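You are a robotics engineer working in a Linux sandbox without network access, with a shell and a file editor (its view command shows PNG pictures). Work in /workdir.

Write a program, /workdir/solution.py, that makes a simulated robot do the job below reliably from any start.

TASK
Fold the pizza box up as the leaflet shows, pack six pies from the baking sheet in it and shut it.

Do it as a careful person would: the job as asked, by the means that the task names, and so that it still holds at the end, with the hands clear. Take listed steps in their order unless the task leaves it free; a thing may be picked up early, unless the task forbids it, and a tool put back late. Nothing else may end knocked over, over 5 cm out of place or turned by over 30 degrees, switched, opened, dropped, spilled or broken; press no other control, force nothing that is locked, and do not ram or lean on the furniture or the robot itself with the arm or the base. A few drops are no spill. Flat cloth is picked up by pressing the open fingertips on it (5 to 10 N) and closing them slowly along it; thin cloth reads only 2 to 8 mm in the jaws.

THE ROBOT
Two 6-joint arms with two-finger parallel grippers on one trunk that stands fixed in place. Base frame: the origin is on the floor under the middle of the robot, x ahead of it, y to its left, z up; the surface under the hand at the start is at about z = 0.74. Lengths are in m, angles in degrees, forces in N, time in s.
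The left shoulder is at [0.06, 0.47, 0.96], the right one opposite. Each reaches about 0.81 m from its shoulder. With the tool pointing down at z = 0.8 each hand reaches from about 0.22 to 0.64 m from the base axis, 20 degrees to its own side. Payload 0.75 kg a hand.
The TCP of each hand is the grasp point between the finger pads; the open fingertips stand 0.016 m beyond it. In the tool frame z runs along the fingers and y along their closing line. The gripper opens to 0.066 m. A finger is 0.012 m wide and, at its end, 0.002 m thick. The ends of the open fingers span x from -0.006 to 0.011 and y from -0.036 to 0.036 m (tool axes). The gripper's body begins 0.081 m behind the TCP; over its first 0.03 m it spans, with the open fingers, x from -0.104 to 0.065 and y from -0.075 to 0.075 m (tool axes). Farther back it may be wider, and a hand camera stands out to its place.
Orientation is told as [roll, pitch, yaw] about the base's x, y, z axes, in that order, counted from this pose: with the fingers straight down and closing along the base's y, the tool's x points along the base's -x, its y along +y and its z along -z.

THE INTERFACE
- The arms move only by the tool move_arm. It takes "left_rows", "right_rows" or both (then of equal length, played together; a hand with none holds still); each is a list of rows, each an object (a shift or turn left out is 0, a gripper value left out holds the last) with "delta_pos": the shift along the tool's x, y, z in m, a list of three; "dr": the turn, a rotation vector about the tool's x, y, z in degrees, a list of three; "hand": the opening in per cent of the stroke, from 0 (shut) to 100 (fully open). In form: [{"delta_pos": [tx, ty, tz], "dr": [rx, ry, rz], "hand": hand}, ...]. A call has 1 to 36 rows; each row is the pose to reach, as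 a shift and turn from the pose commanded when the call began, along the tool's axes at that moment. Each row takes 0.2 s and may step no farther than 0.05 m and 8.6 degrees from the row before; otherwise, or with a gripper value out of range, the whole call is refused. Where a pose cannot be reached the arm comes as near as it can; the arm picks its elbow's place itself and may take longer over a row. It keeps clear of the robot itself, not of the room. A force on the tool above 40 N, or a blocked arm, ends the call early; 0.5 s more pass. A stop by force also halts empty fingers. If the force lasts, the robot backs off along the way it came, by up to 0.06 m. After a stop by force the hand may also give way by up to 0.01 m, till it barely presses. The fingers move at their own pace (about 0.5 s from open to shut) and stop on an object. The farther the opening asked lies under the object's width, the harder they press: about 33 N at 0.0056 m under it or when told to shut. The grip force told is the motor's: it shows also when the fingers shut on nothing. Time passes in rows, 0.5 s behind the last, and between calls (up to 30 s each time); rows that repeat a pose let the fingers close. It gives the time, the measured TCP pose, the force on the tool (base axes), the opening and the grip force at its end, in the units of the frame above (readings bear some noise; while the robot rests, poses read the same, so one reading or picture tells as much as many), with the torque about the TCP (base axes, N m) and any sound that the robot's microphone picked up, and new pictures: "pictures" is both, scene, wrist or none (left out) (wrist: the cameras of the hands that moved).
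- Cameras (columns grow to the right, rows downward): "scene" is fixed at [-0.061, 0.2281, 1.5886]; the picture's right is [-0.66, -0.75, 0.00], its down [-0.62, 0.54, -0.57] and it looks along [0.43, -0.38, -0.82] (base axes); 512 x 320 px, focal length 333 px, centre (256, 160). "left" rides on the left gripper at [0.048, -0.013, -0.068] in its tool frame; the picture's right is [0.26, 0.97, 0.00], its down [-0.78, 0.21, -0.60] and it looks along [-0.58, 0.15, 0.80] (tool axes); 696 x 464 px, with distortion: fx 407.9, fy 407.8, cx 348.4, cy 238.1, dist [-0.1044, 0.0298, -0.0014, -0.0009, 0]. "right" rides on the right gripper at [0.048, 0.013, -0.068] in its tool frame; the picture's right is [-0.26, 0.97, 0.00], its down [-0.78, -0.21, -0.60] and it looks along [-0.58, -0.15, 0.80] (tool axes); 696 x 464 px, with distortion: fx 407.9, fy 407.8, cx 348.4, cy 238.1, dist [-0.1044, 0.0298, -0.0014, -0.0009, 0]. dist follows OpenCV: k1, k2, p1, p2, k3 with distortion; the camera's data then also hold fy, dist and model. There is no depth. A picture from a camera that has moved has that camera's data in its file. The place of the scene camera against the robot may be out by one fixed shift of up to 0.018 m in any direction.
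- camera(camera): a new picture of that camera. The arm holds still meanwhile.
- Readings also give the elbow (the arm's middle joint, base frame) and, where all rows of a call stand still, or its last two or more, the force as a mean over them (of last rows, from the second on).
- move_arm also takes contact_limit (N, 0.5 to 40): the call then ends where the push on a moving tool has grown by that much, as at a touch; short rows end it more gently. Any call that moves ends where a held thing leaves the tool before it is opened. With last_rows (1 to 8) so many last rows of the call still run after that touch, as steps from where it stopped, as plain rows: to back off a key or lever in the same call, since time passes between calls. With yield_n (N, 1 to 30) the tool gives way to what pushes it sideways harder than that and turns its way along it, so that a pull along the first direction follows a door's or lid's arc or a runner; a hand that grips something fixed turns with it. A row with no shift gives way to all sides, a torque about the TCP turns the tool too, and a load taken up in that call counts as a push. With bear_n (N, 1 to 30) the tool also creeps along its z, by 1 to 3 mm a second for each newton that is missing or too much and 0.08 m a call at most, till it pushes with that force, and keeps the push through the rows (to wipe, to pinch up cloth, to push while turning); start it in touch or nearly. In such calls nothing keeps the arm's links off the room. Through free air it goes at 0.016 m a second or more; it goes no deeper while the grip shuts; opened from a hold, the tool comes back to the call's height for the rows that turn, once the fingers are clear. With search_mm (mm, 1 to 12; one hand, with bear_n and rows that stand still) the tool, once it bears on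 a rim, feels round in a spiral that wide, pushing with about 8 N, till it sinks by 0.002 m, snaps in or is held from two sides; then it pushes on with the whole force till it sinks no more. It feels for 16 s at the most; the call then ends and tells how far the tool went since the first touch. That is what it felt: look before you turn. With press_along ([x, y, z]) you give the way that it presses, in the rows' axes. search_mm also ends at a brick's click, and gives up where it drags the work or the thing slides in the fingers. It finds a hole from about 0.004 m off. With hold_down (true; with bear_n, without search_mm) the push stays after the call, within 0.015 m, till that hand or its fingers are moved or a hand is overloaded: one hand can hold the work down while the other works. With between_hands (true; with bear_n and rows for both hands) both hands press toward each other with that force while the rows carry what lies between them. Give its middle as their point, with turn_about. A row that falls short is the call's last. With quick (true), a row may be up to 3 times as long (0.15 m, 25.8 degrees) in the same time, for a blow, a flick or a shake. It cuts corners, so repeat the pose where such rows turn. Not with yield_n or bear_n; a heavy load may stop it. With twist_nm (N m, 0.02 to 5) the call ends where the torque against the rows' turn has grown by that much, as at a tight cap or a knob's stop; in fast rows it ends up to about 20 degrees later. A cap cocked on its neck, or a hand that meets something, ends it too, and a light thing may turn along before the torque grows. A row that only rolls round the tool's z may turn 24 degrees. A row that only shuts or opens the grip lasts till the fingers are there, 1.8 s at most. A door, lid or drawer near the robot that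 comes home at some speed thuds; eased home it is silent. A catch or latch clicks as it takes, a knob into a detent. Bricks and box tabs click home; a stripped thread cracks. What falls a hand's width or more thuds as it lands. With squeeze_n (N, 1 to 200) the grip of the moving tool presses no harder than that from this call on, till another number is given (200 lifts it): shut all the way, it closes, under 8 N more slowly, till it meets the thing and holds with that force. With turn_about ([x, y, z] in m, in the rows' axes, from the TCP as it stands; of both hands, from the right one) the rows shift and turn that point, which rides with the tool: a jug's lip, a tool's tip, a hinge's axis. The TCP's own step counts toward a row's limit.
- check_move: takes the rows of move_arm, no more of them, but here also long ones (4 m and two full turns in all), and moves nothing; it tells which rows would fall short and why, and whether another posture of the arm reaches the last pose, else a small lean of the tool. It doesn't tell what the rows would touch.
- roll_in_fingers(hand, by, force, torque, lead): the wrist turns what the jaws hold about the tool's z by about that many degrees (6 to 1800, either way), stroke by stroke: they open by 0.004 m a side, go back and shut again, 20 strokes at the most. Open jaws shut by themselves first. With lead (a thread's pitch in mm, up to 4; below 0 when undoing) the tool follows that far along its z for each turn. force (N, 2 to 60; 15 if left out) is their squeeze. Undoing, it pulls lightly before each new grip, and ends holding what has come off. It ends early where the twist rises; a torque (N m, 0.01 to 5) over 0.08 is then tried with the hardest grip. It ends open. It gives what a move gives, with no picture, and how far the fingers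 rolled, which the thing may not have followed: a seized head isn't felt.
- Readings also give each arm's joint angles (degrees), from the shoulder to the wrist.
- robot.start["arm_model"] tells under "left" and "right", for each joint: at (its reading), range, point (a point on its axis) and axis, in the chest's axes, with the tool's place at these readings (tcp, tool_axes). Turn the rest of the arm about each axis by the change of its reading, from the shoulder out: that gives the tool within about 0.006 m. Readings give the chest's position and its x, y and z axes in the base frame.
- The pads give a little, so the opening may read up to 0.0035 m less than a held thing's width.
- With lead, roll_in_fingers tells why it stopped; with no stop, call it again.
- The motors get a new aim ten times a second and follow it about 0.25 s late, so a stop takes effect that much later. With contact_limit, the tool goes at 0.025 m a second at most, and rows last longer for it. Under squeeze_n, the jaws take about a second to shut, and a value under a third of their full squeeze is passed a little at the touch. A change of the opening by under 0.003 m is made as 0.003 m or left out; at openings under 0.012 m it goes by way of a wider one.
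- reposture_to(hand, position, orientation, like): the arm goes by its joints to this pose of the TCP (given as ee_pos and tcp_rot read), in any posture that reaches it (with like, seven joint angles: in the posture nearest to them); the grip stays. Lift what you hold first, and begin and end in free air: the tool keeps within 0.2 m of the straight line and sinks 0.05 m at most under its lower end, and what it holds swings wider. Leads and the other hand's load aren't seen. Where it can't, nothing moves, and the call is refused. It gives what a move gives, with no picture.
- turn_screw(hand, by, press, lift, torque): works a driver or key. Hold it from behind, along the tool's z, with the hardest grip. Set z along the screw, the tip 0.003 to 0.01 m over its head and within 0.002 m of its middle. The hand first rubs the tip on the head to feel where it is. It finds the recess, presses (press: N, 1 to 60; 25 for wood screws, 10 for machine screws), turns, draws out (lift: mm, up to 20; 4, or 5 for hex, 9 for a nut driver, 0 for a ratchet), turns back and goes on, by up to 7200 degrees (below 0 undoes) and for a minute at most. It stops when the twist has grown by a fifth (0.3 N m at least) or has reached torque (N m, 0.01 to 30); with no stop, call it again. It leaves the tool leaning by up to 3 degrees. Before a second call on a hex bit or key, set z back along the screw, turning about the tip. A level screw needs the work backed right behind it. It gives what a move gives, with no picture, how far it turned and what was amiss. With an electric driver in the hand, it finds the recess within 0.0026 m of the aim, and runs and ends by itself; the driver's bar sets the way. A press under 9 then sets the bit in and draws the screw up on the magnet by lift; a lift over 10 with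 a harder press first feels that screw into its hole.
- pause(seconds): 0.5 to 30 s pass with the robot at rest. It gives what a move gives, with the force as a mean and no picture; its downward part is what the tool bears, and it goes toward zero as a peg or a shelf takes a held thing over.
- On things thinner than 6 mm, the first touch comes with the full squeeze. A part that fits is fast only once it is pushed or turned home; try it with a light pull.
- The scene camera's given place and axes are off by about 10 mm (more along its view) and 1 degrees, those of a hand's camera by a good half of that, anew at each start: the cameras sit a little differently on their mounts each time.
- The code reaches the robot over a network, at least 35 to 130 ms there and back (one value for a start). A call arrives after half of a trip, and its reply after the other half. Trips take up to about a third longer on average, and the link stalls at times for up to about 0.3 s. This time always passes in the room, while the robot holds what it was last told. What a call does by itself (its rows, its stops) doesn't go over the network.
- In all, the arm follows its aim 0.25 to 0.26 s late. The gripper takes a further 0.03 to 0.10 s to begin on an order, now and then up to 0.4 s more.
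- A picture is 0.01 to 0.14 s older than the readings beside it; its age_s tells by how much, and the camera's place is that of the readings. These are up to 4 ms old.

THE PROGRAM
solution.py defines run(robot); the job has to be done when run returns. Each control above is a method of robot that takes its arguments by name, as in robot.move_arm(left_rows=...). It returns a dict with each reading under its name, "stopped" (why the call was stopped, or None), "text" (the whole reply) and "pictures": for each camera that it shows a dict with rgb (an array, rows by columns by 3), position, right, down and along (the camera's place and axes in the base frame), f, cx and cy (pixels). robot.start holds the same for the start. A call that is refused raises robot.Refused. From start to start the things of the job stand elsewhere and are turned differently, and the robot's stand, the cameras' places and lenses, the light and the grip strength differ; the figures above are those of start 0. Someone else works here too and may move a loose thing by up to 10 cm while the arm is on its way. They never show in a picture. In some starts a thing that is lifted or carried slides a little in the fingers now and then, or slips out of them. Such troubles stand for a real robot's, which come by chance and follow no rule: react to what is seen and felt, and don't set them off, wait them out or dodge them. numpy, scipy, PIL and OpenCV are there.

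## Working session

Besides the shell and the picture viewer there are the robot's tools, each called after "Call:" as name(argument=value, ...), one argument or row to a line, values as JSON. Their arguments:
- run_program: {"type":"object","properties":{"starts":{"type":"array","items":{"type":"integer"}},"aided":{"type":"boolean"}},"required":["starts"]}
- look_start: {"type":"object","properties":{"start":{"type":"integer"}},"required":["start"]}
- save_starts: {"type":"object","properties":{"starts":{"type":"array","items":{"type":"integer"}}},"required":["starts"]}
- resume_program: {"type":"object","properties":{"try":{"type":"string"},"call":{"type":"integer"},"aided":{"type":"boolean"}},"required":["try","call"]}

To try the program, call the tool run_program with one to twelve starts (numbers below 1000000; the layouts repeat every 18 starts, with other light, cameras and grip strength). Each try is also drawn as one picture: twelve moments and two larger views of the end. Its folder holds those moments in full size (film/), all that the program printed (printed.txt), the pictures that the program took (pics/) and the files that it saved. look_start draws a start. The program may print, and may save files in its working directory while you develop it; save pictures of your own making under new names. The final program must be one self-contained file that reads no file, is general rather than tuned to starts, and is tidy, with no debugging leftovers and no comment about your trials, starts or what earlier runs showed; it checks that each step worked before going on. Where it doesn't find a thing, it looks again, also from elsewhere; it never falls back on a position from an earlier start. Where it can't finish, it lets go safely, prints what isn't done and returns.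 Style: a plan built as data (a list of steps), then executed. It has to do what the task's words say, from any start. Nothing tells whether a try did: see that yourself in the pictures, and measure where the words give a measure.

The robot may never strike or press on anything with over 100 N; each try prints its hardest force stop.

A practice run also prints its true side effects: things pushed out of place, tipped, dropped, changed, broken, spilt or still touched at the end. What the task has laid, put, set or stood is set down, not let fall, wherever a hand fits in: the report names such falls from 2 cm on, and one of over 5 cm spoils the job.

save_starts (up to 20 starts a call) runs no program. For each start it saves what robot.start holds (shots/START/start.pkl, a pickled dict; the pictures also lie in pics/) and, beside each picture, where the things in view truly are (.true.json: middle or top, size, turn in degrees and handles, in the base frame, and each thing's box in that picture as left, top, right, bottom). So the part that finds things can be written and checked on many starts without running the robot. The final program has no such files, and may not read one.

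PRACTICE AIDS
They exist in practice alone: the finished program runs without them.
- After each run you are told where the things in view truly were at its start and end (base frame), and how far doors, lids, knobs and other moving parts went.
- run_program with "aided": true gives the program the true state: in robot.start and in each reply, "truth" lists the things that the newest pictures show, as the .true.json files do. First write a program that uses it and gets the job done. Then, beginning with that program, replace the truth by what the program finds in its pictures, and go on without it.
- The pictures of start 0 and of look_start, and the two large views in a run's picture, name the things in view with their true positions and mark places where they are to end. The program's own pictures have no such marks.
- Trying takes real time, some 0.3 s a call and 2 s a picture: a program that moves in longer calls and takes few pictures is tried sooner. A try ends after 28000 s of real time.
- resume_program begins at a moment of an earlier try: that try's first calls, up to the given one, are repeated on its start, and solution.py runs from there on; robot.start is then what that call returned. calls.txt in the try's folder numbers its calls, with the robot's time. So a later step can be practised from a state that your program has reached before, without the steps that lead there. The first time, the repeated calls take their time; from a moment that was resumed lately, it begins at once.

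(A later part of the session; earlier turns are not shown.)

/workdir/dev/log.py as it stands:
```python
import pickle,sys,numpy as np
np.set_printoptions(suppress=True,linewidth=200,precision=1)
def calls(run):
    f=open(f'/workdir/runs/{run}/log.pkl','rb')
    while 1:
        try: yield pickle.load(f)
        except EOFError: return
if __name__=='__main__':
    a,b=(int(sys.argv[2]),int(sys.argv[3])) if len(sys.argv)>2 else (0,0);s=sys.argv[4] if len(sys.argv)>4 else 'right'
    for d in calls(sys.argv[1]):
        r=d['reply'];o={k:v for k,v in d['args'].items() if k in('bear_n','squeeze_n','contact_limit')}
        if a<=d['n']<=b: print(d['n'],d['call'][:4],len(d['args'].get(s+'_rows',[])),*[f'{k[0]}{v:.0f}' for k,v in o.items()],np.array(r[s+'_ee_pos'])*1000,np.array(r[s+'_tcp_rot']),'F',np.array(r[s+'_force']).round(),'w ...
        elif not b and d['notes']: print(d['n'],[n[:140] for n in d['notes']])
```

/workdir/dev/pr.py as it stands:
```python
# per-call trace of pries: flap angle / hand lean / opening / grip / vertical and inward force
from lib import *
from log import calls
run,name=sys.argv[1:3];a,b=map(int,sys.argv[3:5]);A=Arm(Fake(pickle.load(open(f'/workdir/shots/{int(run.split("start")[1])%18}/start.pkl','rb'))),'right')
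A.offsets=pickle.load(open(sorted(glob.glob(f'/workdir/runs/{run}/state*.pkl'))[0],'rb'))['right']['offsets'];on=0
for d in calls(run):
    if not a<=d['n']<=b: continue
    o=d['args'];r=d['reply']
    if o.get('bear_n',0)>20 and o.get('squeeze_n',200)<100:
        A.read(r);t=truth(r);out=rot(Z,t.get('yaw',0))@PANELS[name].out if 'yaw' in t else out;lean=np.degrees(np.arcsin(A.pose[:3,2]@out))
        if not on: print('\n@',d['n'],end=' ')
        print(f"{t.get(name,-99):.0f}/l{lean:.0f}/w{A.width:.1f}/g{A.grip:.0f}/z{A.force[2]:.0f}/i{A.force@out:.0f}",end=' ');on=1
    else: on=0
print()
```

```bash
cd /workdir/dev; python3 st.py 076_start17 485 512 | grep -v ",1[012][0-9] out" | grep -v "^50[0-9] in-[34]"| head -14; for s in 3 4 9 11 13 14; do echo "-- $s"; python3 st.py 076_start$s roll_over lock_front | tail -9 | grep -v ",1[012][0-9] out" | cut -c1-60 | sed 's/ g[0-9]* / /' | head -7; done; python3 pr.py 076_start6 top 374 420
```

```text
076_start17 485 512
489 in-65,20 out-64,17 z2 g0 y-340 W50/66/0 E74,76 S74,73
490 in-64,19 out-64,18 z-2 g25 y-338 W47/66/0 E89,76 S92,73
491 in-64,18 out-64,20 z-4 g0 y-338 W47/66/0 E83,76 S86,73
492 in-64,84 out-64,86 z-4 g0 y-338 W47/66/0 E83,76 S86,73
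494 in-64,21 out-64,24 z3 g0 y-338 W47/66/0 E83,76 S86,73
495 in-65,21 out-65,21 z3 g25 y-338 W47/66/0 E83,88 S85,92
496 in-66,21 out-66,20 z2 g0 y-338 W47/66/0 E83,82 S85,85
497 in-66,84 out-65,82 z-4 g0 y-338 W47/66/0 E83,82 S85,85
501 in39,63 out99,63 z1 g0 y-338 W47/66/0 E83,82 S85,85
502 in4,63 out64,64 z-1 g0 y-364 W58/88/2 E84,84 S84,83
503 in-6,60 out54,60 z2 g0 y-364 W66/93/2 E91,92 S84,83
504 in-12,54 out48,54 z27 g1 y-364 W70/97/10 E91,95 S90,90
505 in-12,54 out46,54 z8 g0 y-364 W70/97/9 E90,94 S90,90 (right hand): the force on the to
-- 3
562 in23,64 out83,64 z2 y-368 W56/77/9 E85,85 S86,86
563 in-14,61 out45,61 z-3 y-375 W70/84/9 E87,87 S85,85
564 in-27,56 out33,56 z0 y-375 W81/85/9 E100,102 S86,86
565 in-32,47 out28,47 z21 y-375 W87/89/14 E104,106 S92,92
566 in-32,46 out24,46 z31 y-375 W87/86/21 E103,104 S92,92
567 in-31,45 out11,46 z20 y-374 W87/85/24 E102,102 S92,92
568 in-31,44 out6,45 z27 y-374 W87/84/26 E101,101 S92,92
-- 4
539 in29,63 out89,63 z-4 y-319 W56/60/0 E86,89 S88,92
540 in31,66 out90,66 z-4 y-319 W56/60/0 E86,89 S88,92
541 in-11,65 out49,65 z-2 y-331 W73/80/1 E88,89 S87,92
542 in-24,58 out36,58 z0 y-332 W83/86/3 E92,89 S87,92
543 in-28,45 out31,45 z9 y-332 W86/94/16 E89,90 S90,92
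544 in-31,37 out25,36 z9 y-332 W88/98/24 E90,90 S90,92
545 in-34,37 out6,37 z0 y-328 W88/98/22 E90,90 S90,92
-- 9
536 in33,64 out93,64 z3 y-361 W54/60/0 E86,79 S88,90
537 in-8,62 out52,62 z-1 y-376 W73/82/1 E88,79 S87,89
538 in-20,56 out40,57 z-0 y-377 W82/88/3 E92,79 S88,89
539 in-23,47 out37,47 z16 y-378 W85/91/20 E92,79 S91,90
540 in-28,35 out29,35 z8 y-378 W88/98/30 E90,79 S90,90
541 in-33,33 out8,33 z1 y-373 W88/98/29 E90,79 S90,90
542 in-36,31 out3,31 z4 y-380 W88/98/29 E90,79 S90,90
-- 11
482 in27,65 out86,65 z2 y-344 W56/71/1 E83,85 S84,86
483 in-11,65 out49,65 z-2 y-357 W73/81/2 E86,87 S83,85
484 in-24,59 out35,60 z3 y-357 W84/82/4 E102,97 S84,86
485 in-30,49 out30,48 z17 y-357 W88/93/8 E104,100 S92,91
486 in-30,47 out27,47 z31 y-357 W88/90/15 E103,100 S92,91
487 in-29,46 out14,47 z12 y-355 W88/89/18 E101,90 S92,89
488 in-29,46 out10,47 z18 y-355 W88/89/20 E100,90 S92,89
-- 13
628 in24,65 out84,65 z2 y-349 W51/73/11 E83,89 S85,92
629 in-12,64 out47,65 z-2 y-361 W65/84/11 E85,89 S84,92
630 in-26,60 out34,60 z-0 y-361 W76/85/12 E99,89 S85,92
631 in-31,49 out29,49 z18 y-361 W80/87/25 E100,89 S92,92
632 in-31,47 out26,47 z29 y-361 W81/84/30 E99,89 S92,92
633 in-31,47 out12,47 z16 y-360 W81/81/34 E97,89 S92,92
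634 in-31,46 out7,47 z20 y-360 W82/81/36 E96,89 S92,92
-- 14
520 in28,65 out88,65 z2 y-353 W55/73/7 E85,89 S86,92
521 in-9,63 out51,63 z-2 y-364 W70/83/7 E87,89 S85,92
522 in-23,56 out37,57 z1 y-364 W82/86/8 E101,89 S87,92
523 in-26,47 out34,47 z17 y-364 W85/92/16 E98,90 S92,92
524 in-26,45 out31,45 z26 y-364 W86/89/25 E96,90 S92,92
525 in-24,43 out20,43 z9 y-364 W86/87/34 E94,90 S92,92
526 in-34,33 out4,33 z4 y-371 W90/98/26 E90,90 S90,92

@ 384 0/l-2/w62.7/g6/z22/i4 0/l-3/w62.7/g5/z22/i2 2/l-0/w62.7/g4/z29/i6 3/l3/w62.5/g5/z23/i7 5/l6/w62.3/g5/z25/i7 7/l9/w62.0/g6/z24/i6 9/l12/w61.8/g6/z25/i5 12/l16/w61.4/g5/z26/i5 15/l21/w60.9/g4/z24/i4 21/l28/w60.3/g5/z28/i-1 28/l35/w57.0/g4/z17/i3 31/l42/w52.1/g4/z22/i1 32/l50/w51.7/g6/z26/i-0 
@ 410 11/l-1/w62.7/g5/z20/i8 13/l2/w62.5/g4/z23/i10 16/l5/w61.8/g6/z25/i9 18/l8/w61.6/g6/z26/i8 20/l11/w60.9/g4/z25/i7 22/l14/w60.3/g6/z24/i7 25/l18/w59.4/g4/z25/i5 29/l23/w58.1/g5/z24/i5 32/l29/w56.3/g4/z24/i1 35/l37/w53.0/g4/z24/i0 36/l44/w49.7/g4/z22/i2 
```

```bash
cd /workdir; awk '/== raise_flap near side/,/== move_box/' runs/076_start17/out.txt | tail -16 | cut -c1-90;  awk '/== raise_flap far side/,/== free_near/' runs/076_start11/out.txt | tail -10 | cut -c1-90; awk '/== raise_flap near side/,/== move_box/' runs/076_start13/out.txt | tail -12 | cut -c1-90
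```

```text
 look23 sh0.49 ov0.94 at 419,-150,-11 err[ 8.3  2.8 -1.3 -0.2] near side=93/84.7
 look25 sh0.89 ov0.97 at 414,-153,-11 err[ 3.1  0.5 -1.2 -0.2] near side=85/84.7
 look26 sh0.49 ov0.96 at 419,-150,-11 err[ 8.2  2.6 -1.1 -0.2] near side=76/84.7
   press in -56,2.7 out 10,5.1 l2 F-2,-1,17 w66 g0 d-8,-3,0 a84.7 
   lean in -56,3.6 out -16,39.5 l43 F-8,-6,20 w53 g0 d-8,-3,0 a116.5 
   # 247 right hand out of reach, approached as far as the arm can: row 2 (row 
   over in -53,3.6 out -19,34.5 l42 F3,2,17 w46 g0 d-8,-3,0 a121.7 
   # 248 right hand out of reach, approached as far as the arm can: row 2 (row 
   over in -53,3.8 out -22,31.0 l42 F-0,-1,17 w41 g0 d-8,-3,0 a127.6 
   # 249 right hand out of reach, approached as far as the arm can: row 2 (row 
   over in -52,3.7 out -26,26.3 l42 F-6,-5,16 w34 g1 d-8,-3,0 a135.7 
   # 250 right hand out of reach, approached as far as the arm can: row 2 (row 
   over in -48,5.3 out -27,24.1 l42 F3,3,14 w28 g6 d-8,-3,0 a139.6 
   back in -47,2.8 out 11,10.9 l8 F-3,1,22 w59 g0 d-8,-3,0 a84.8 
 look27 sh0.53 ov0.95 at 418,-151,-11 err[ 7.1  3.5 -1.3 -0.2] near side=95/84.7
== move_box 410 -320 3 @ 257 18:38
   over in -47,2.6 out -17,28.4 l41 F-1,-5,25 w39 g0 d-1,0,-1 a125.1 
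   # 105 stopped in row 6 (right hand): the held thing left the tool; the comma
   over in -40,2.8 out -21,19.9 l42 F3,-1,17 w26 g4 d-2,0,-1 a138.7 
   # 108 stopped in row 2 (right hand): the held thing left the tool; the comma
   over in -36,3.0 out -20,17.6 l43 F2,-2,19 w22 g7 d-2,0,-1 a141.2 
   # 111 stopped in row 2 (right hand): the held thing left the tool; the comma
   over in -32,3.4 out -18,16.5 l43 F4,-2,16 w19 g6 d-2,0,-1 a139.8 
   back in -32,1.4 out 26,10.7 l9 F-1,-2,27 w58 g0 d-6,1,-1 a83.8 
 look17 sh0.69 ov0.86 at 361,-349,-26 err[ 6.5 -6.4  1.1  2.8] far side=103/83.8
== free_near_side @ 120 18:32
   press in -58,2.6 out 8,4.7 l2 F-0,-0,20 w66 g0 d-4,2,1 a85.4 
   lean in -58,4.0 out -15,43.2 l43 F-4,-4,20 w58 g0 d-4,2,1 a114.8 
   over in -51,3.7 out -21,32.4 l43 F-13,-7,21 w42 g0 d-2,3,1 a126.6 
   # 308 stopped in row 6 (right hand): the held thing left the tool; the comma
   over in -49,3.9 out -28,23.7 l43 F0,0,18 w29 g2 d-1,3,1 a142.9 
   over in -47,5.0 out -30,21.4 l43 F-10,-4,18 w24 g8 d-1,3,1 a147.1 
   over in -47,5.0 out -30,20.6 l44 F-12,-5,18 w23 g9 d-1,3,1 a148.6 
   back in -48,3.1 out 14,12.3 l8 F-6,0,22 w62 g0 d0,4,1 a92.2 
 look31 sh0.38 ov0.90 at 428,-321,-9 err[-1.3 -1.7 -0.5 -0.7] near side=92/92.2
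 look33 sh0.73 ov0.90 at 427,-323,-9 err[-2.3 -3.5 -0.  -0.6] near side=105/92.2
 look34 sh0.40 ov0.90 at 427,-321,-9 err[-1.9 -1.8 -0.3 -0.9] near side=105/92.2
== move_box 410 -320 3 @ 325 18:41
```

```bash
cd /workdir; ls; wc src/*.py; cat build.sh
```

```text
build.sh
dev
exp
pics
runs
shots
solution.py
src
src_ctx10
src_ctx11
start0
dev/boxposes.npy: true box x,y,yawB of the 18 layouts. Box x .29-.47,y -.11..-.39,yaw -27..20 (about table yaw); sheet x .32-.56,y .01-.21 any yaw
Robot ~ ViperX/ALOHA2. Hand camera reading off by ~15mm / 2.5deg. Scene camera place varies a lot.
Arm FK at q=0 (right): waist z at (.06,-.47), shoulder z=.96 axis y, elbow +(.0595,0,.3) axis y, roll z, wrist pitch at +.3 (y), roll z, TCP +.2; tool axes = identity. left: mirrored (axes 0,3,5 negated)
Hand cam mount truly off by up to 13 mm (calibrate from fingertips in picture); joint offsets up to 5 deg; offsets-only model leaves ~1.2mm/0.2deg.
dev/flat.py: outline of blank + edge fit (works). runs/003_start{0,7,2}/log.pkl: calibration pictures (last 4: opening 75,50,25,0)
  311  1737 14118 src/a_arm.py
  274  1941 15183 src/b_box.py
  103   733  5924 src/c_cal.py
  631  4141 32757 src/d_job.py
   75   355  5141 src/z_dev.py
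 1394  8907 73123 total
#!/bin/sh
# build.sh [experiment.py] : solution.py with the development helpers
cd /workdir; cat src/[a-y]_*.py src/z_dev.py "$@" > solution.py; python3 -c "import ast;ast.parse(open('solution.py').read())"
```

```bash
cd /workdir; cat src/a_arm.py
```

```text
"""Fold a pizza box as its leaflet shows, pack six pies in it and shut it."""
import cv2
import numpy as np
from scipy.ndimage import gaussian_filter1d, map_coordinates, minimum_filter1d
from scipy.optimize import least_squares
from scipy.spatial.transform import Rotation as Rot

# ------------------------------------------------------------------ geometry
# Lengths are in mm, angles in degrees, forces in N; poses are 4 x 4 matrices.

X, Y, Z = np.eye(3)
inv, norm = np.linalg.inv, np.linalg.norm


def rot(axis, degrees):
    t = np.radians(degrees)
    k = np.array([[0, -axis[2], axis[1]], [axis[2], 0, -axis[0]], [-axis[1], axis[0], 0]])
    return np.eye(3) + np.sin(t) * k + (1 - np.cos(t)) * k @ k


def pose(rotation=None, place=(0, 0, 0)):
    T = np.eye(4)
    T[:3, 3] = place
    if rotation is not None:
        T[:3, :3] = rotation
    return T


def shift(x=0., y=0., z=0.):
    return pose(place=(x, y, z))


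def turn(axis, degrees):
    return pose(rot(axis, degrees))


def about(point, axis, degrees):
    return shift(*point) @ turn(axis, degrees) @ shift(*-point)


def ramp(count):
    return np.arange(1, count + 1) / count


def rotvec(rotation):
    return Rot.from_matrix(rotation[:3, :3]).as_rotvec(degrees=True)


def twist(v):
    return pose(Rot.from_rotvec(v[:3], degrees=True).as_matrix(), v[3:])


def carry(T, points):
    return np.asarray(points, float) @ T[:3, :3].T + T[:3, 3]


def between(A, B, t):
    turned = Rot.from_rotvec(t * rotvec(A[:3, :3].T @ B[:3, :3]), degrees=True).as_matrix()
    return pose(A[:3, :3] @ turned, A[:3, 3] + t * (B[:3, 3] - A[:3, 3]))


def apart(A, B):
    return norm(A[:3, 3] - B[:3, 3]), norm(rotvec(A[:3, :3].T @ B[:3, :3]))


def yaw_of(T):
    return np.degrees(np.arctan2(T[1, 0], T[0, 0]))


def wrap(degrees):
    return (degrees + 180) % 360 - 180


def unit(v):
    return v / np.maximum(norm(v, axis=-1, keepdims=True), 1e-9)


class Trouble(Exception):
    """A step did not come out as it should."""


# ------------------------------------------------------------------ the arms

DOWN = pose(np.diag([-1., 1, -1]))      # fingers down, closing along y, camera looking along +x
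TIP = shift(3.5, 0, 16)                 # the point between the fingertips, in the tool frame
STROKE = 66.
STILL = (np.eye(4), None)               # a step that moves neither hand nor fingers
JOINTS = [0, 1, 3, 4, 5, 6]
STIFFNESS = np.array([2.5, 4.6, 3.8, .9, 1.4, .2])      # N m per degree


def hand_at(x, y, z, yaw=0., pitch=0., roll=0.):
    return shift(x, y, z) @ turn(Z, yaw) @ turn(Y, pitch) @ turn(X, roll) @ DOWN


def row(motion, width):
    hand = {} if width is None else {'hand': float(np.clip(100 * width / STROKE, 0, 100))}
    return {'delta_pos': (motion[:3, 3] / 1000).tolist(), 'dr': rotvec(motion).tolist(), **hand}


def drive(courses, **options):
    """Play the courses of one or both arms. False if the robot stopped on the way."""
    count, robot = max(map(len, courses.values())), next(iter(courses)).robot
    for first in range(0, count, 36):
        parts = {arm: (course + course[-1:] * count)[first:min(first + 36, count)] for arm, course in courses.items()}
        reply = robot.move_arm(**{arm.side + '_rows': arm.rows(part) for arm, part in parts.items()}, **options)
        for arm, part in parts.items():
            arm.read(reply)
            arm.command = part[-1][0]
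            if reply['stopped'] or arm.short:
                arm.command, arm.aim = arm.q.copy(), arm.q.copy()
        if reply['stopped'] or arm.short:
            return False
    return True


class Arm:
    """One arm. Poses are those of the point between its fingertips."""

    def __init__(self, robot, side):
        self.robot, self.side = robot, side
        model, chest = robot.start['arm_model'][side], np.array([0, 0, 960.])
        self.axes = unit(np.array(model['axis'], float)[JOINTS])
        self.points = np.array(model['point'])[JOINTS] * 1000 + chest
        self.at = np.array(model['at'])[JOINTS]
        self.range = np.array(model['range'])[JOINTS]
        tool = Rot.from_matrix(np.array(model['tool_axes']).T).as_matrix()
        self.tip = pose(tool, np.array(model['tcp']) * 1000 + chest) @ TIP
        self.offsets = np.zeros(6)      # true joint angles less their readings
        self.clicks = 0                 # how many have been heard
        self.read(robot.start)
        shot = robot.start['pictures'][side]
        lens = Rot.from_matrix(np.c_[shot['right'], shot['down'], shot['along']]).as_matrix()
        self.mount = inv(self.pose) @ pose(lens, np.array(shot['position']) * 1000)     # camera on the hand
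        self.white = np.ones(3)         # how this camera sees grey
        self.command, self.aim = self.q.copy(), self.q.copy()
        self.sense, self.bias, self.lead = np.zeros(6), np.zeros(6), np.zeros(6)
        self.band = np.array([.16, .7, .4, .12, .25, .14])      # dead band of each joint
        self.doubt = np.array([np.diag([.09, (.3 * b) ** 2]) for b in self.band])

    def forward(self, q, jacobian=False):
        R, t, points, axes = np.eye(3), np.zeros(3), [], []
        for axis, point, angle in zip(self.axes, self.points, q - self.at):
            points.append(R @ point + t)
            axes.append(R @ axis)
            r = rot(axis, angle)
            t, R = t + R @ (point - r @ point), R @ r
        T = pose(R, t) @ self.tip
        if not jacobian:
            return T
        return T, np.r_[np.cross(axes, T[:3, 3] - np.array(points)).T / 1000, np.array(axes).T]

    def inverse(self, T, q):
        for _ in range(40):
            U, J = self.forward(q, True)
            error = np.r_[(T[:3, 3] - U[:3, 3]) / 1000, np.radians(rotvec(T[:3, :3] @ U[:3, :3].T))]
            if abs(error).max() < 1e-5:
                break
            step = np.degrees(np.linalg.solve(J.T @ J + 1e-5 * np.eye(6), J.T @ error))
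            q = q + step * min(1, 20 / abs(step).max())
        return q

    def posture(self, T):
        """The elbow-up joint angles for a pose, or None where it is out of reach."""
        mirror = 1 if self.side == 'right' else -1
        waist = np.degrees(np.arctan2(*(T[:2, 3] - self.points[0, :2])[::-1]))
        q = self.inverse(T, np.array([mirror * waist, 20, 90, 0, 70, mirror * wrap(waist - yaw_of(T @ DOWN))]))
        read = q - self.offsets
        free = (read > self.range[:, 0] + 3).all() and (read < self.range[:, 1] - 3).all() and q[2] > 24
        return q if free and apart(self.forward(q), T)[0] < .5 else None

    def read(self, reply):
        side = self.side
        tool = Rot.from_euler('xyz', reply[side + '_tcp_rot'], degrees=True).as_matrix() @ DOWN[:3, :3]
        T = pose(tool, np.array(reply[side + '_ee_pos']) * 1000) @ TIP
        self.q = self.inverse(T, np.array(reply[side + '_joint angles'])[JOINTS])
        self.width, self.grip = reply[side + '_gripper_width'] * 1000, reply[side + '_grip_force']
        self.force, self.reply = np.array(reply[side + '_force']), reply
        self.short = 'out of reach' in reply.get('text', '')
        self.clicks += sum(line.count('click') for line in reply.get('text', '').split('\n') if line.startswith('heard'))
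        if reply.get('stopped'):
            self.lead = np.zeros(6)

    @property
    def pose(self):
        return self.forward(self.q + self.offsets)

    @property
    def goal(self):
        return self.forward(self.aim + self.offsets)

    def rows(self, commands):
        """Joint commands, each with an opening, as the rows of a call."""
        back = TIP @ inv(self.forward(self.command))
        return [row(back @ self.forward(q) @ inv(TIP), width) for q, width in commands]

    def course(self, stops, step=25., angle=6.):
        """Commands through stops (pose, opening, force that the fingertips exert) that allow for give and friction."""
        A, before, commands = self.goal, self.command, []
        for T, width, force in stops:
            far, turned = apart(A, T)
            for t in ramp(int(max(far / step, turned / angle)) + 1):
                q = self.inverse(between(A, T, t), self.aim + self.offsets) - self.offsets
                self.sense = np.clip(self.sense + (q - self.aim) / .06, -1, 1)
                self.aim = q
                give = 0 if force is None else self.forward(q, True)[1][:len(force)].T @ force / STIFFNESS
                command = q + self.bias + self.band * self.sense + give
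                far, turned = apart(self.forward(before) @ inv(TIP), self.forward(command) @ inv(TIP))
                commands += [(before + (command - before) * k, width) for k in ramp(int(max(far / 45, turned / 8)) + 1)]
                before = command
            A = T
        return commands

    def follow(self, stops, step=25., angle=6., **options):
        return drive({self: self.course(stops, step, angle)}, **options)

    def travel(self, poses, width=None, **options):
        """Go through poses in free air, and learn the joints' lag from where the arm comes to rest."""
        self.aim, start = self.q.copy(), self.q.copy()
        if not self.follow([(T, width, None) for T in poses], **options):
            return False
        for j in range(6):
            far = min(abs(self.aim[j] - start[j]), 20)
            self.doubt[j] += np.diag([.0009 + .0006 * far, .0002 * far * self.band[j]])
            if abs(self.sense[j]) == 1:
                h = np.array([1, self.sense[j]])
                gain = self.doubt[j] @ h / (h @ self.doubt[j] @ h + (.06 + .005 * far) ** 2)
                change = gain * np.clip(self.aim[j] - self.q[j], -1.5, 1.5)
                self.bias[j] = np.clip(self.bias[j] + change[0], -1.5, 1.5)
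                self.band[j] = np.clip(self.band[j] + change[1], .05, 1.3)
                self.doubt[j] -= np.outer(gain, h @ self.doubt[j])
        return True

    def settle(self, T, width=None, within=2., **options):
        for _ in range(5):
            if not self.travel([T], width, **options):
                return False
            far, turned = apart(self.pose, T)
            if far < within and turned < within * .4:
                break
        return True

    def swing(self, T):
        """Go by the joints to a pose in free air; this also makes the commanded pose known exactly."""
        q = self.posture(T)
        if q is None:
            raise Trouble('a pose is out of reach')
        q = q - self.offsets
        T = self.forward(q) @ inv(TIP)
        angles = Rot.from_matrix((T @ DOWN)[:3, :3]).as_euler('xyz', degrees=True)
        for _ in range(3):
            self.read(self.robot.reposture_to(hand=self.side, position=(T[:3, 3] / 1000).tolist(),
                                              orientation=angles.tolist(), like=np.insert(q, 2, 0).tolist()))
            if not self.reply['stopped']:
                self.command, self.aim, self.sense, self.lead = q, self.q.copy(), np.zeros(6), np.zeros(6)
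                return
        raise Trouble('the arm is blocked')

    def nudge(self, steps, **options):
        """Play steps (motion in the room, opening) from wherever the arm is told to be, also in contact."""
        tool = self.pose @ inv(TIP)
        rows = [row(inv(tool) @ motion @ tool, width) for motion, width in steps]
        self.read(self.robot.move_arm(**{self.side + '_rows': rows}, **options))
        return not self.reply['stopped']

    def leading(self, load, steps, axes):
        """Add to steps what the soft joints need for the fingertips to exert that load without straying."""
        J = self.forward(self.q, True)[1]
        lead = J @ (J[:3].T @ load / STIFFNESS) * np.r_[[1000 * np.radians(1)] * 3, 1, 1, 1]
        change, self.lead, tips = (lead - self.lead) * axes, lead, self.pose[:3, 3]
        parts = np.minimum(np.arange(1, len(steps) + 1) / 3, 1)[:, None] * np.roll(change, 3)
        return [(shift(*tips) @ twist(part) @ shift(*-tips) @ motion, width) for part, (motion, width) in zip(parts, steps)]

    def bear(self, force, steps, side=np.zeros(3), **options):
        """Play steps while the hand keeps pressing down, and sideways with that force."""
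        return self.nudge(self.leading(side - force * Z, steps, [1, 1, 0, 1, 1, 1]), bear_n=force, hold_down=True,
                          press_along=(-self.pose[2, :3]).tolist(), **options)

    def press(self, force, side=np.zeros(3)):
        """Come to bear with that force in stages, as the arm overshoots where it is stiff."""
        for stage in np.linspace(5, force, int(force / 6) + 1):
            self.bear(stage, [STILL] * 4, side * stage / force)

    def pivot(self, force, sign, axis, degrees, width=None):
        """Keep one fingertip pressed on its spot while the hand turns about it and the jaws go to a width."""
        goal = rot(axis, degrees) @ self.pose[:3, :3]
        for _ in range(3):
            degrees = rotvec(goal @ self.pose[:3, :3].T) @ axis
            tip, way, change = self.finger(sign), -sign * self.pose[:3, 1], 0 if width is None else width - self.width
            share = .5 + .2 * abs(way[2]) * -np.sign(change)     # a leaning hand must not lift the fingertip
            steps = [(about(tip, axis, degrees * t) @ shift(*way * change * share * t), width and self.width + change * t)
                     for t in ramp(int(max(abs(degrees) / 3.5, abs(change) / 3.2)) + 1)]
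            if self.bear(force, steps + steps[-1:], squeeze_n=200):
                return
            self.bear(.6 * force, [STILL] * 3)

    def ease(self, steps):
        """Stop pressing in the course of these steps."""
        self.nudge(self.leading(np.zeros(3), steps, 1), squeeze_n=200)

    def rise(self, height, width=None, **options):
        count = int(height / 22) + 1
        self.nudge([(shift(z=height * (i + 1) / count), width) for i in range(count)], **options)

    def finger(self, sign):
        """Where the tip of one finger is."""
        return carry(self.pose, [0, sign * self.width / 2, 0])

    def shoot(self, width=STROKE):
        self.nudge([(shift(), width)], pictures='wrist', squeeze_n=200)
        return self.reply['pictures'][self.side]
```

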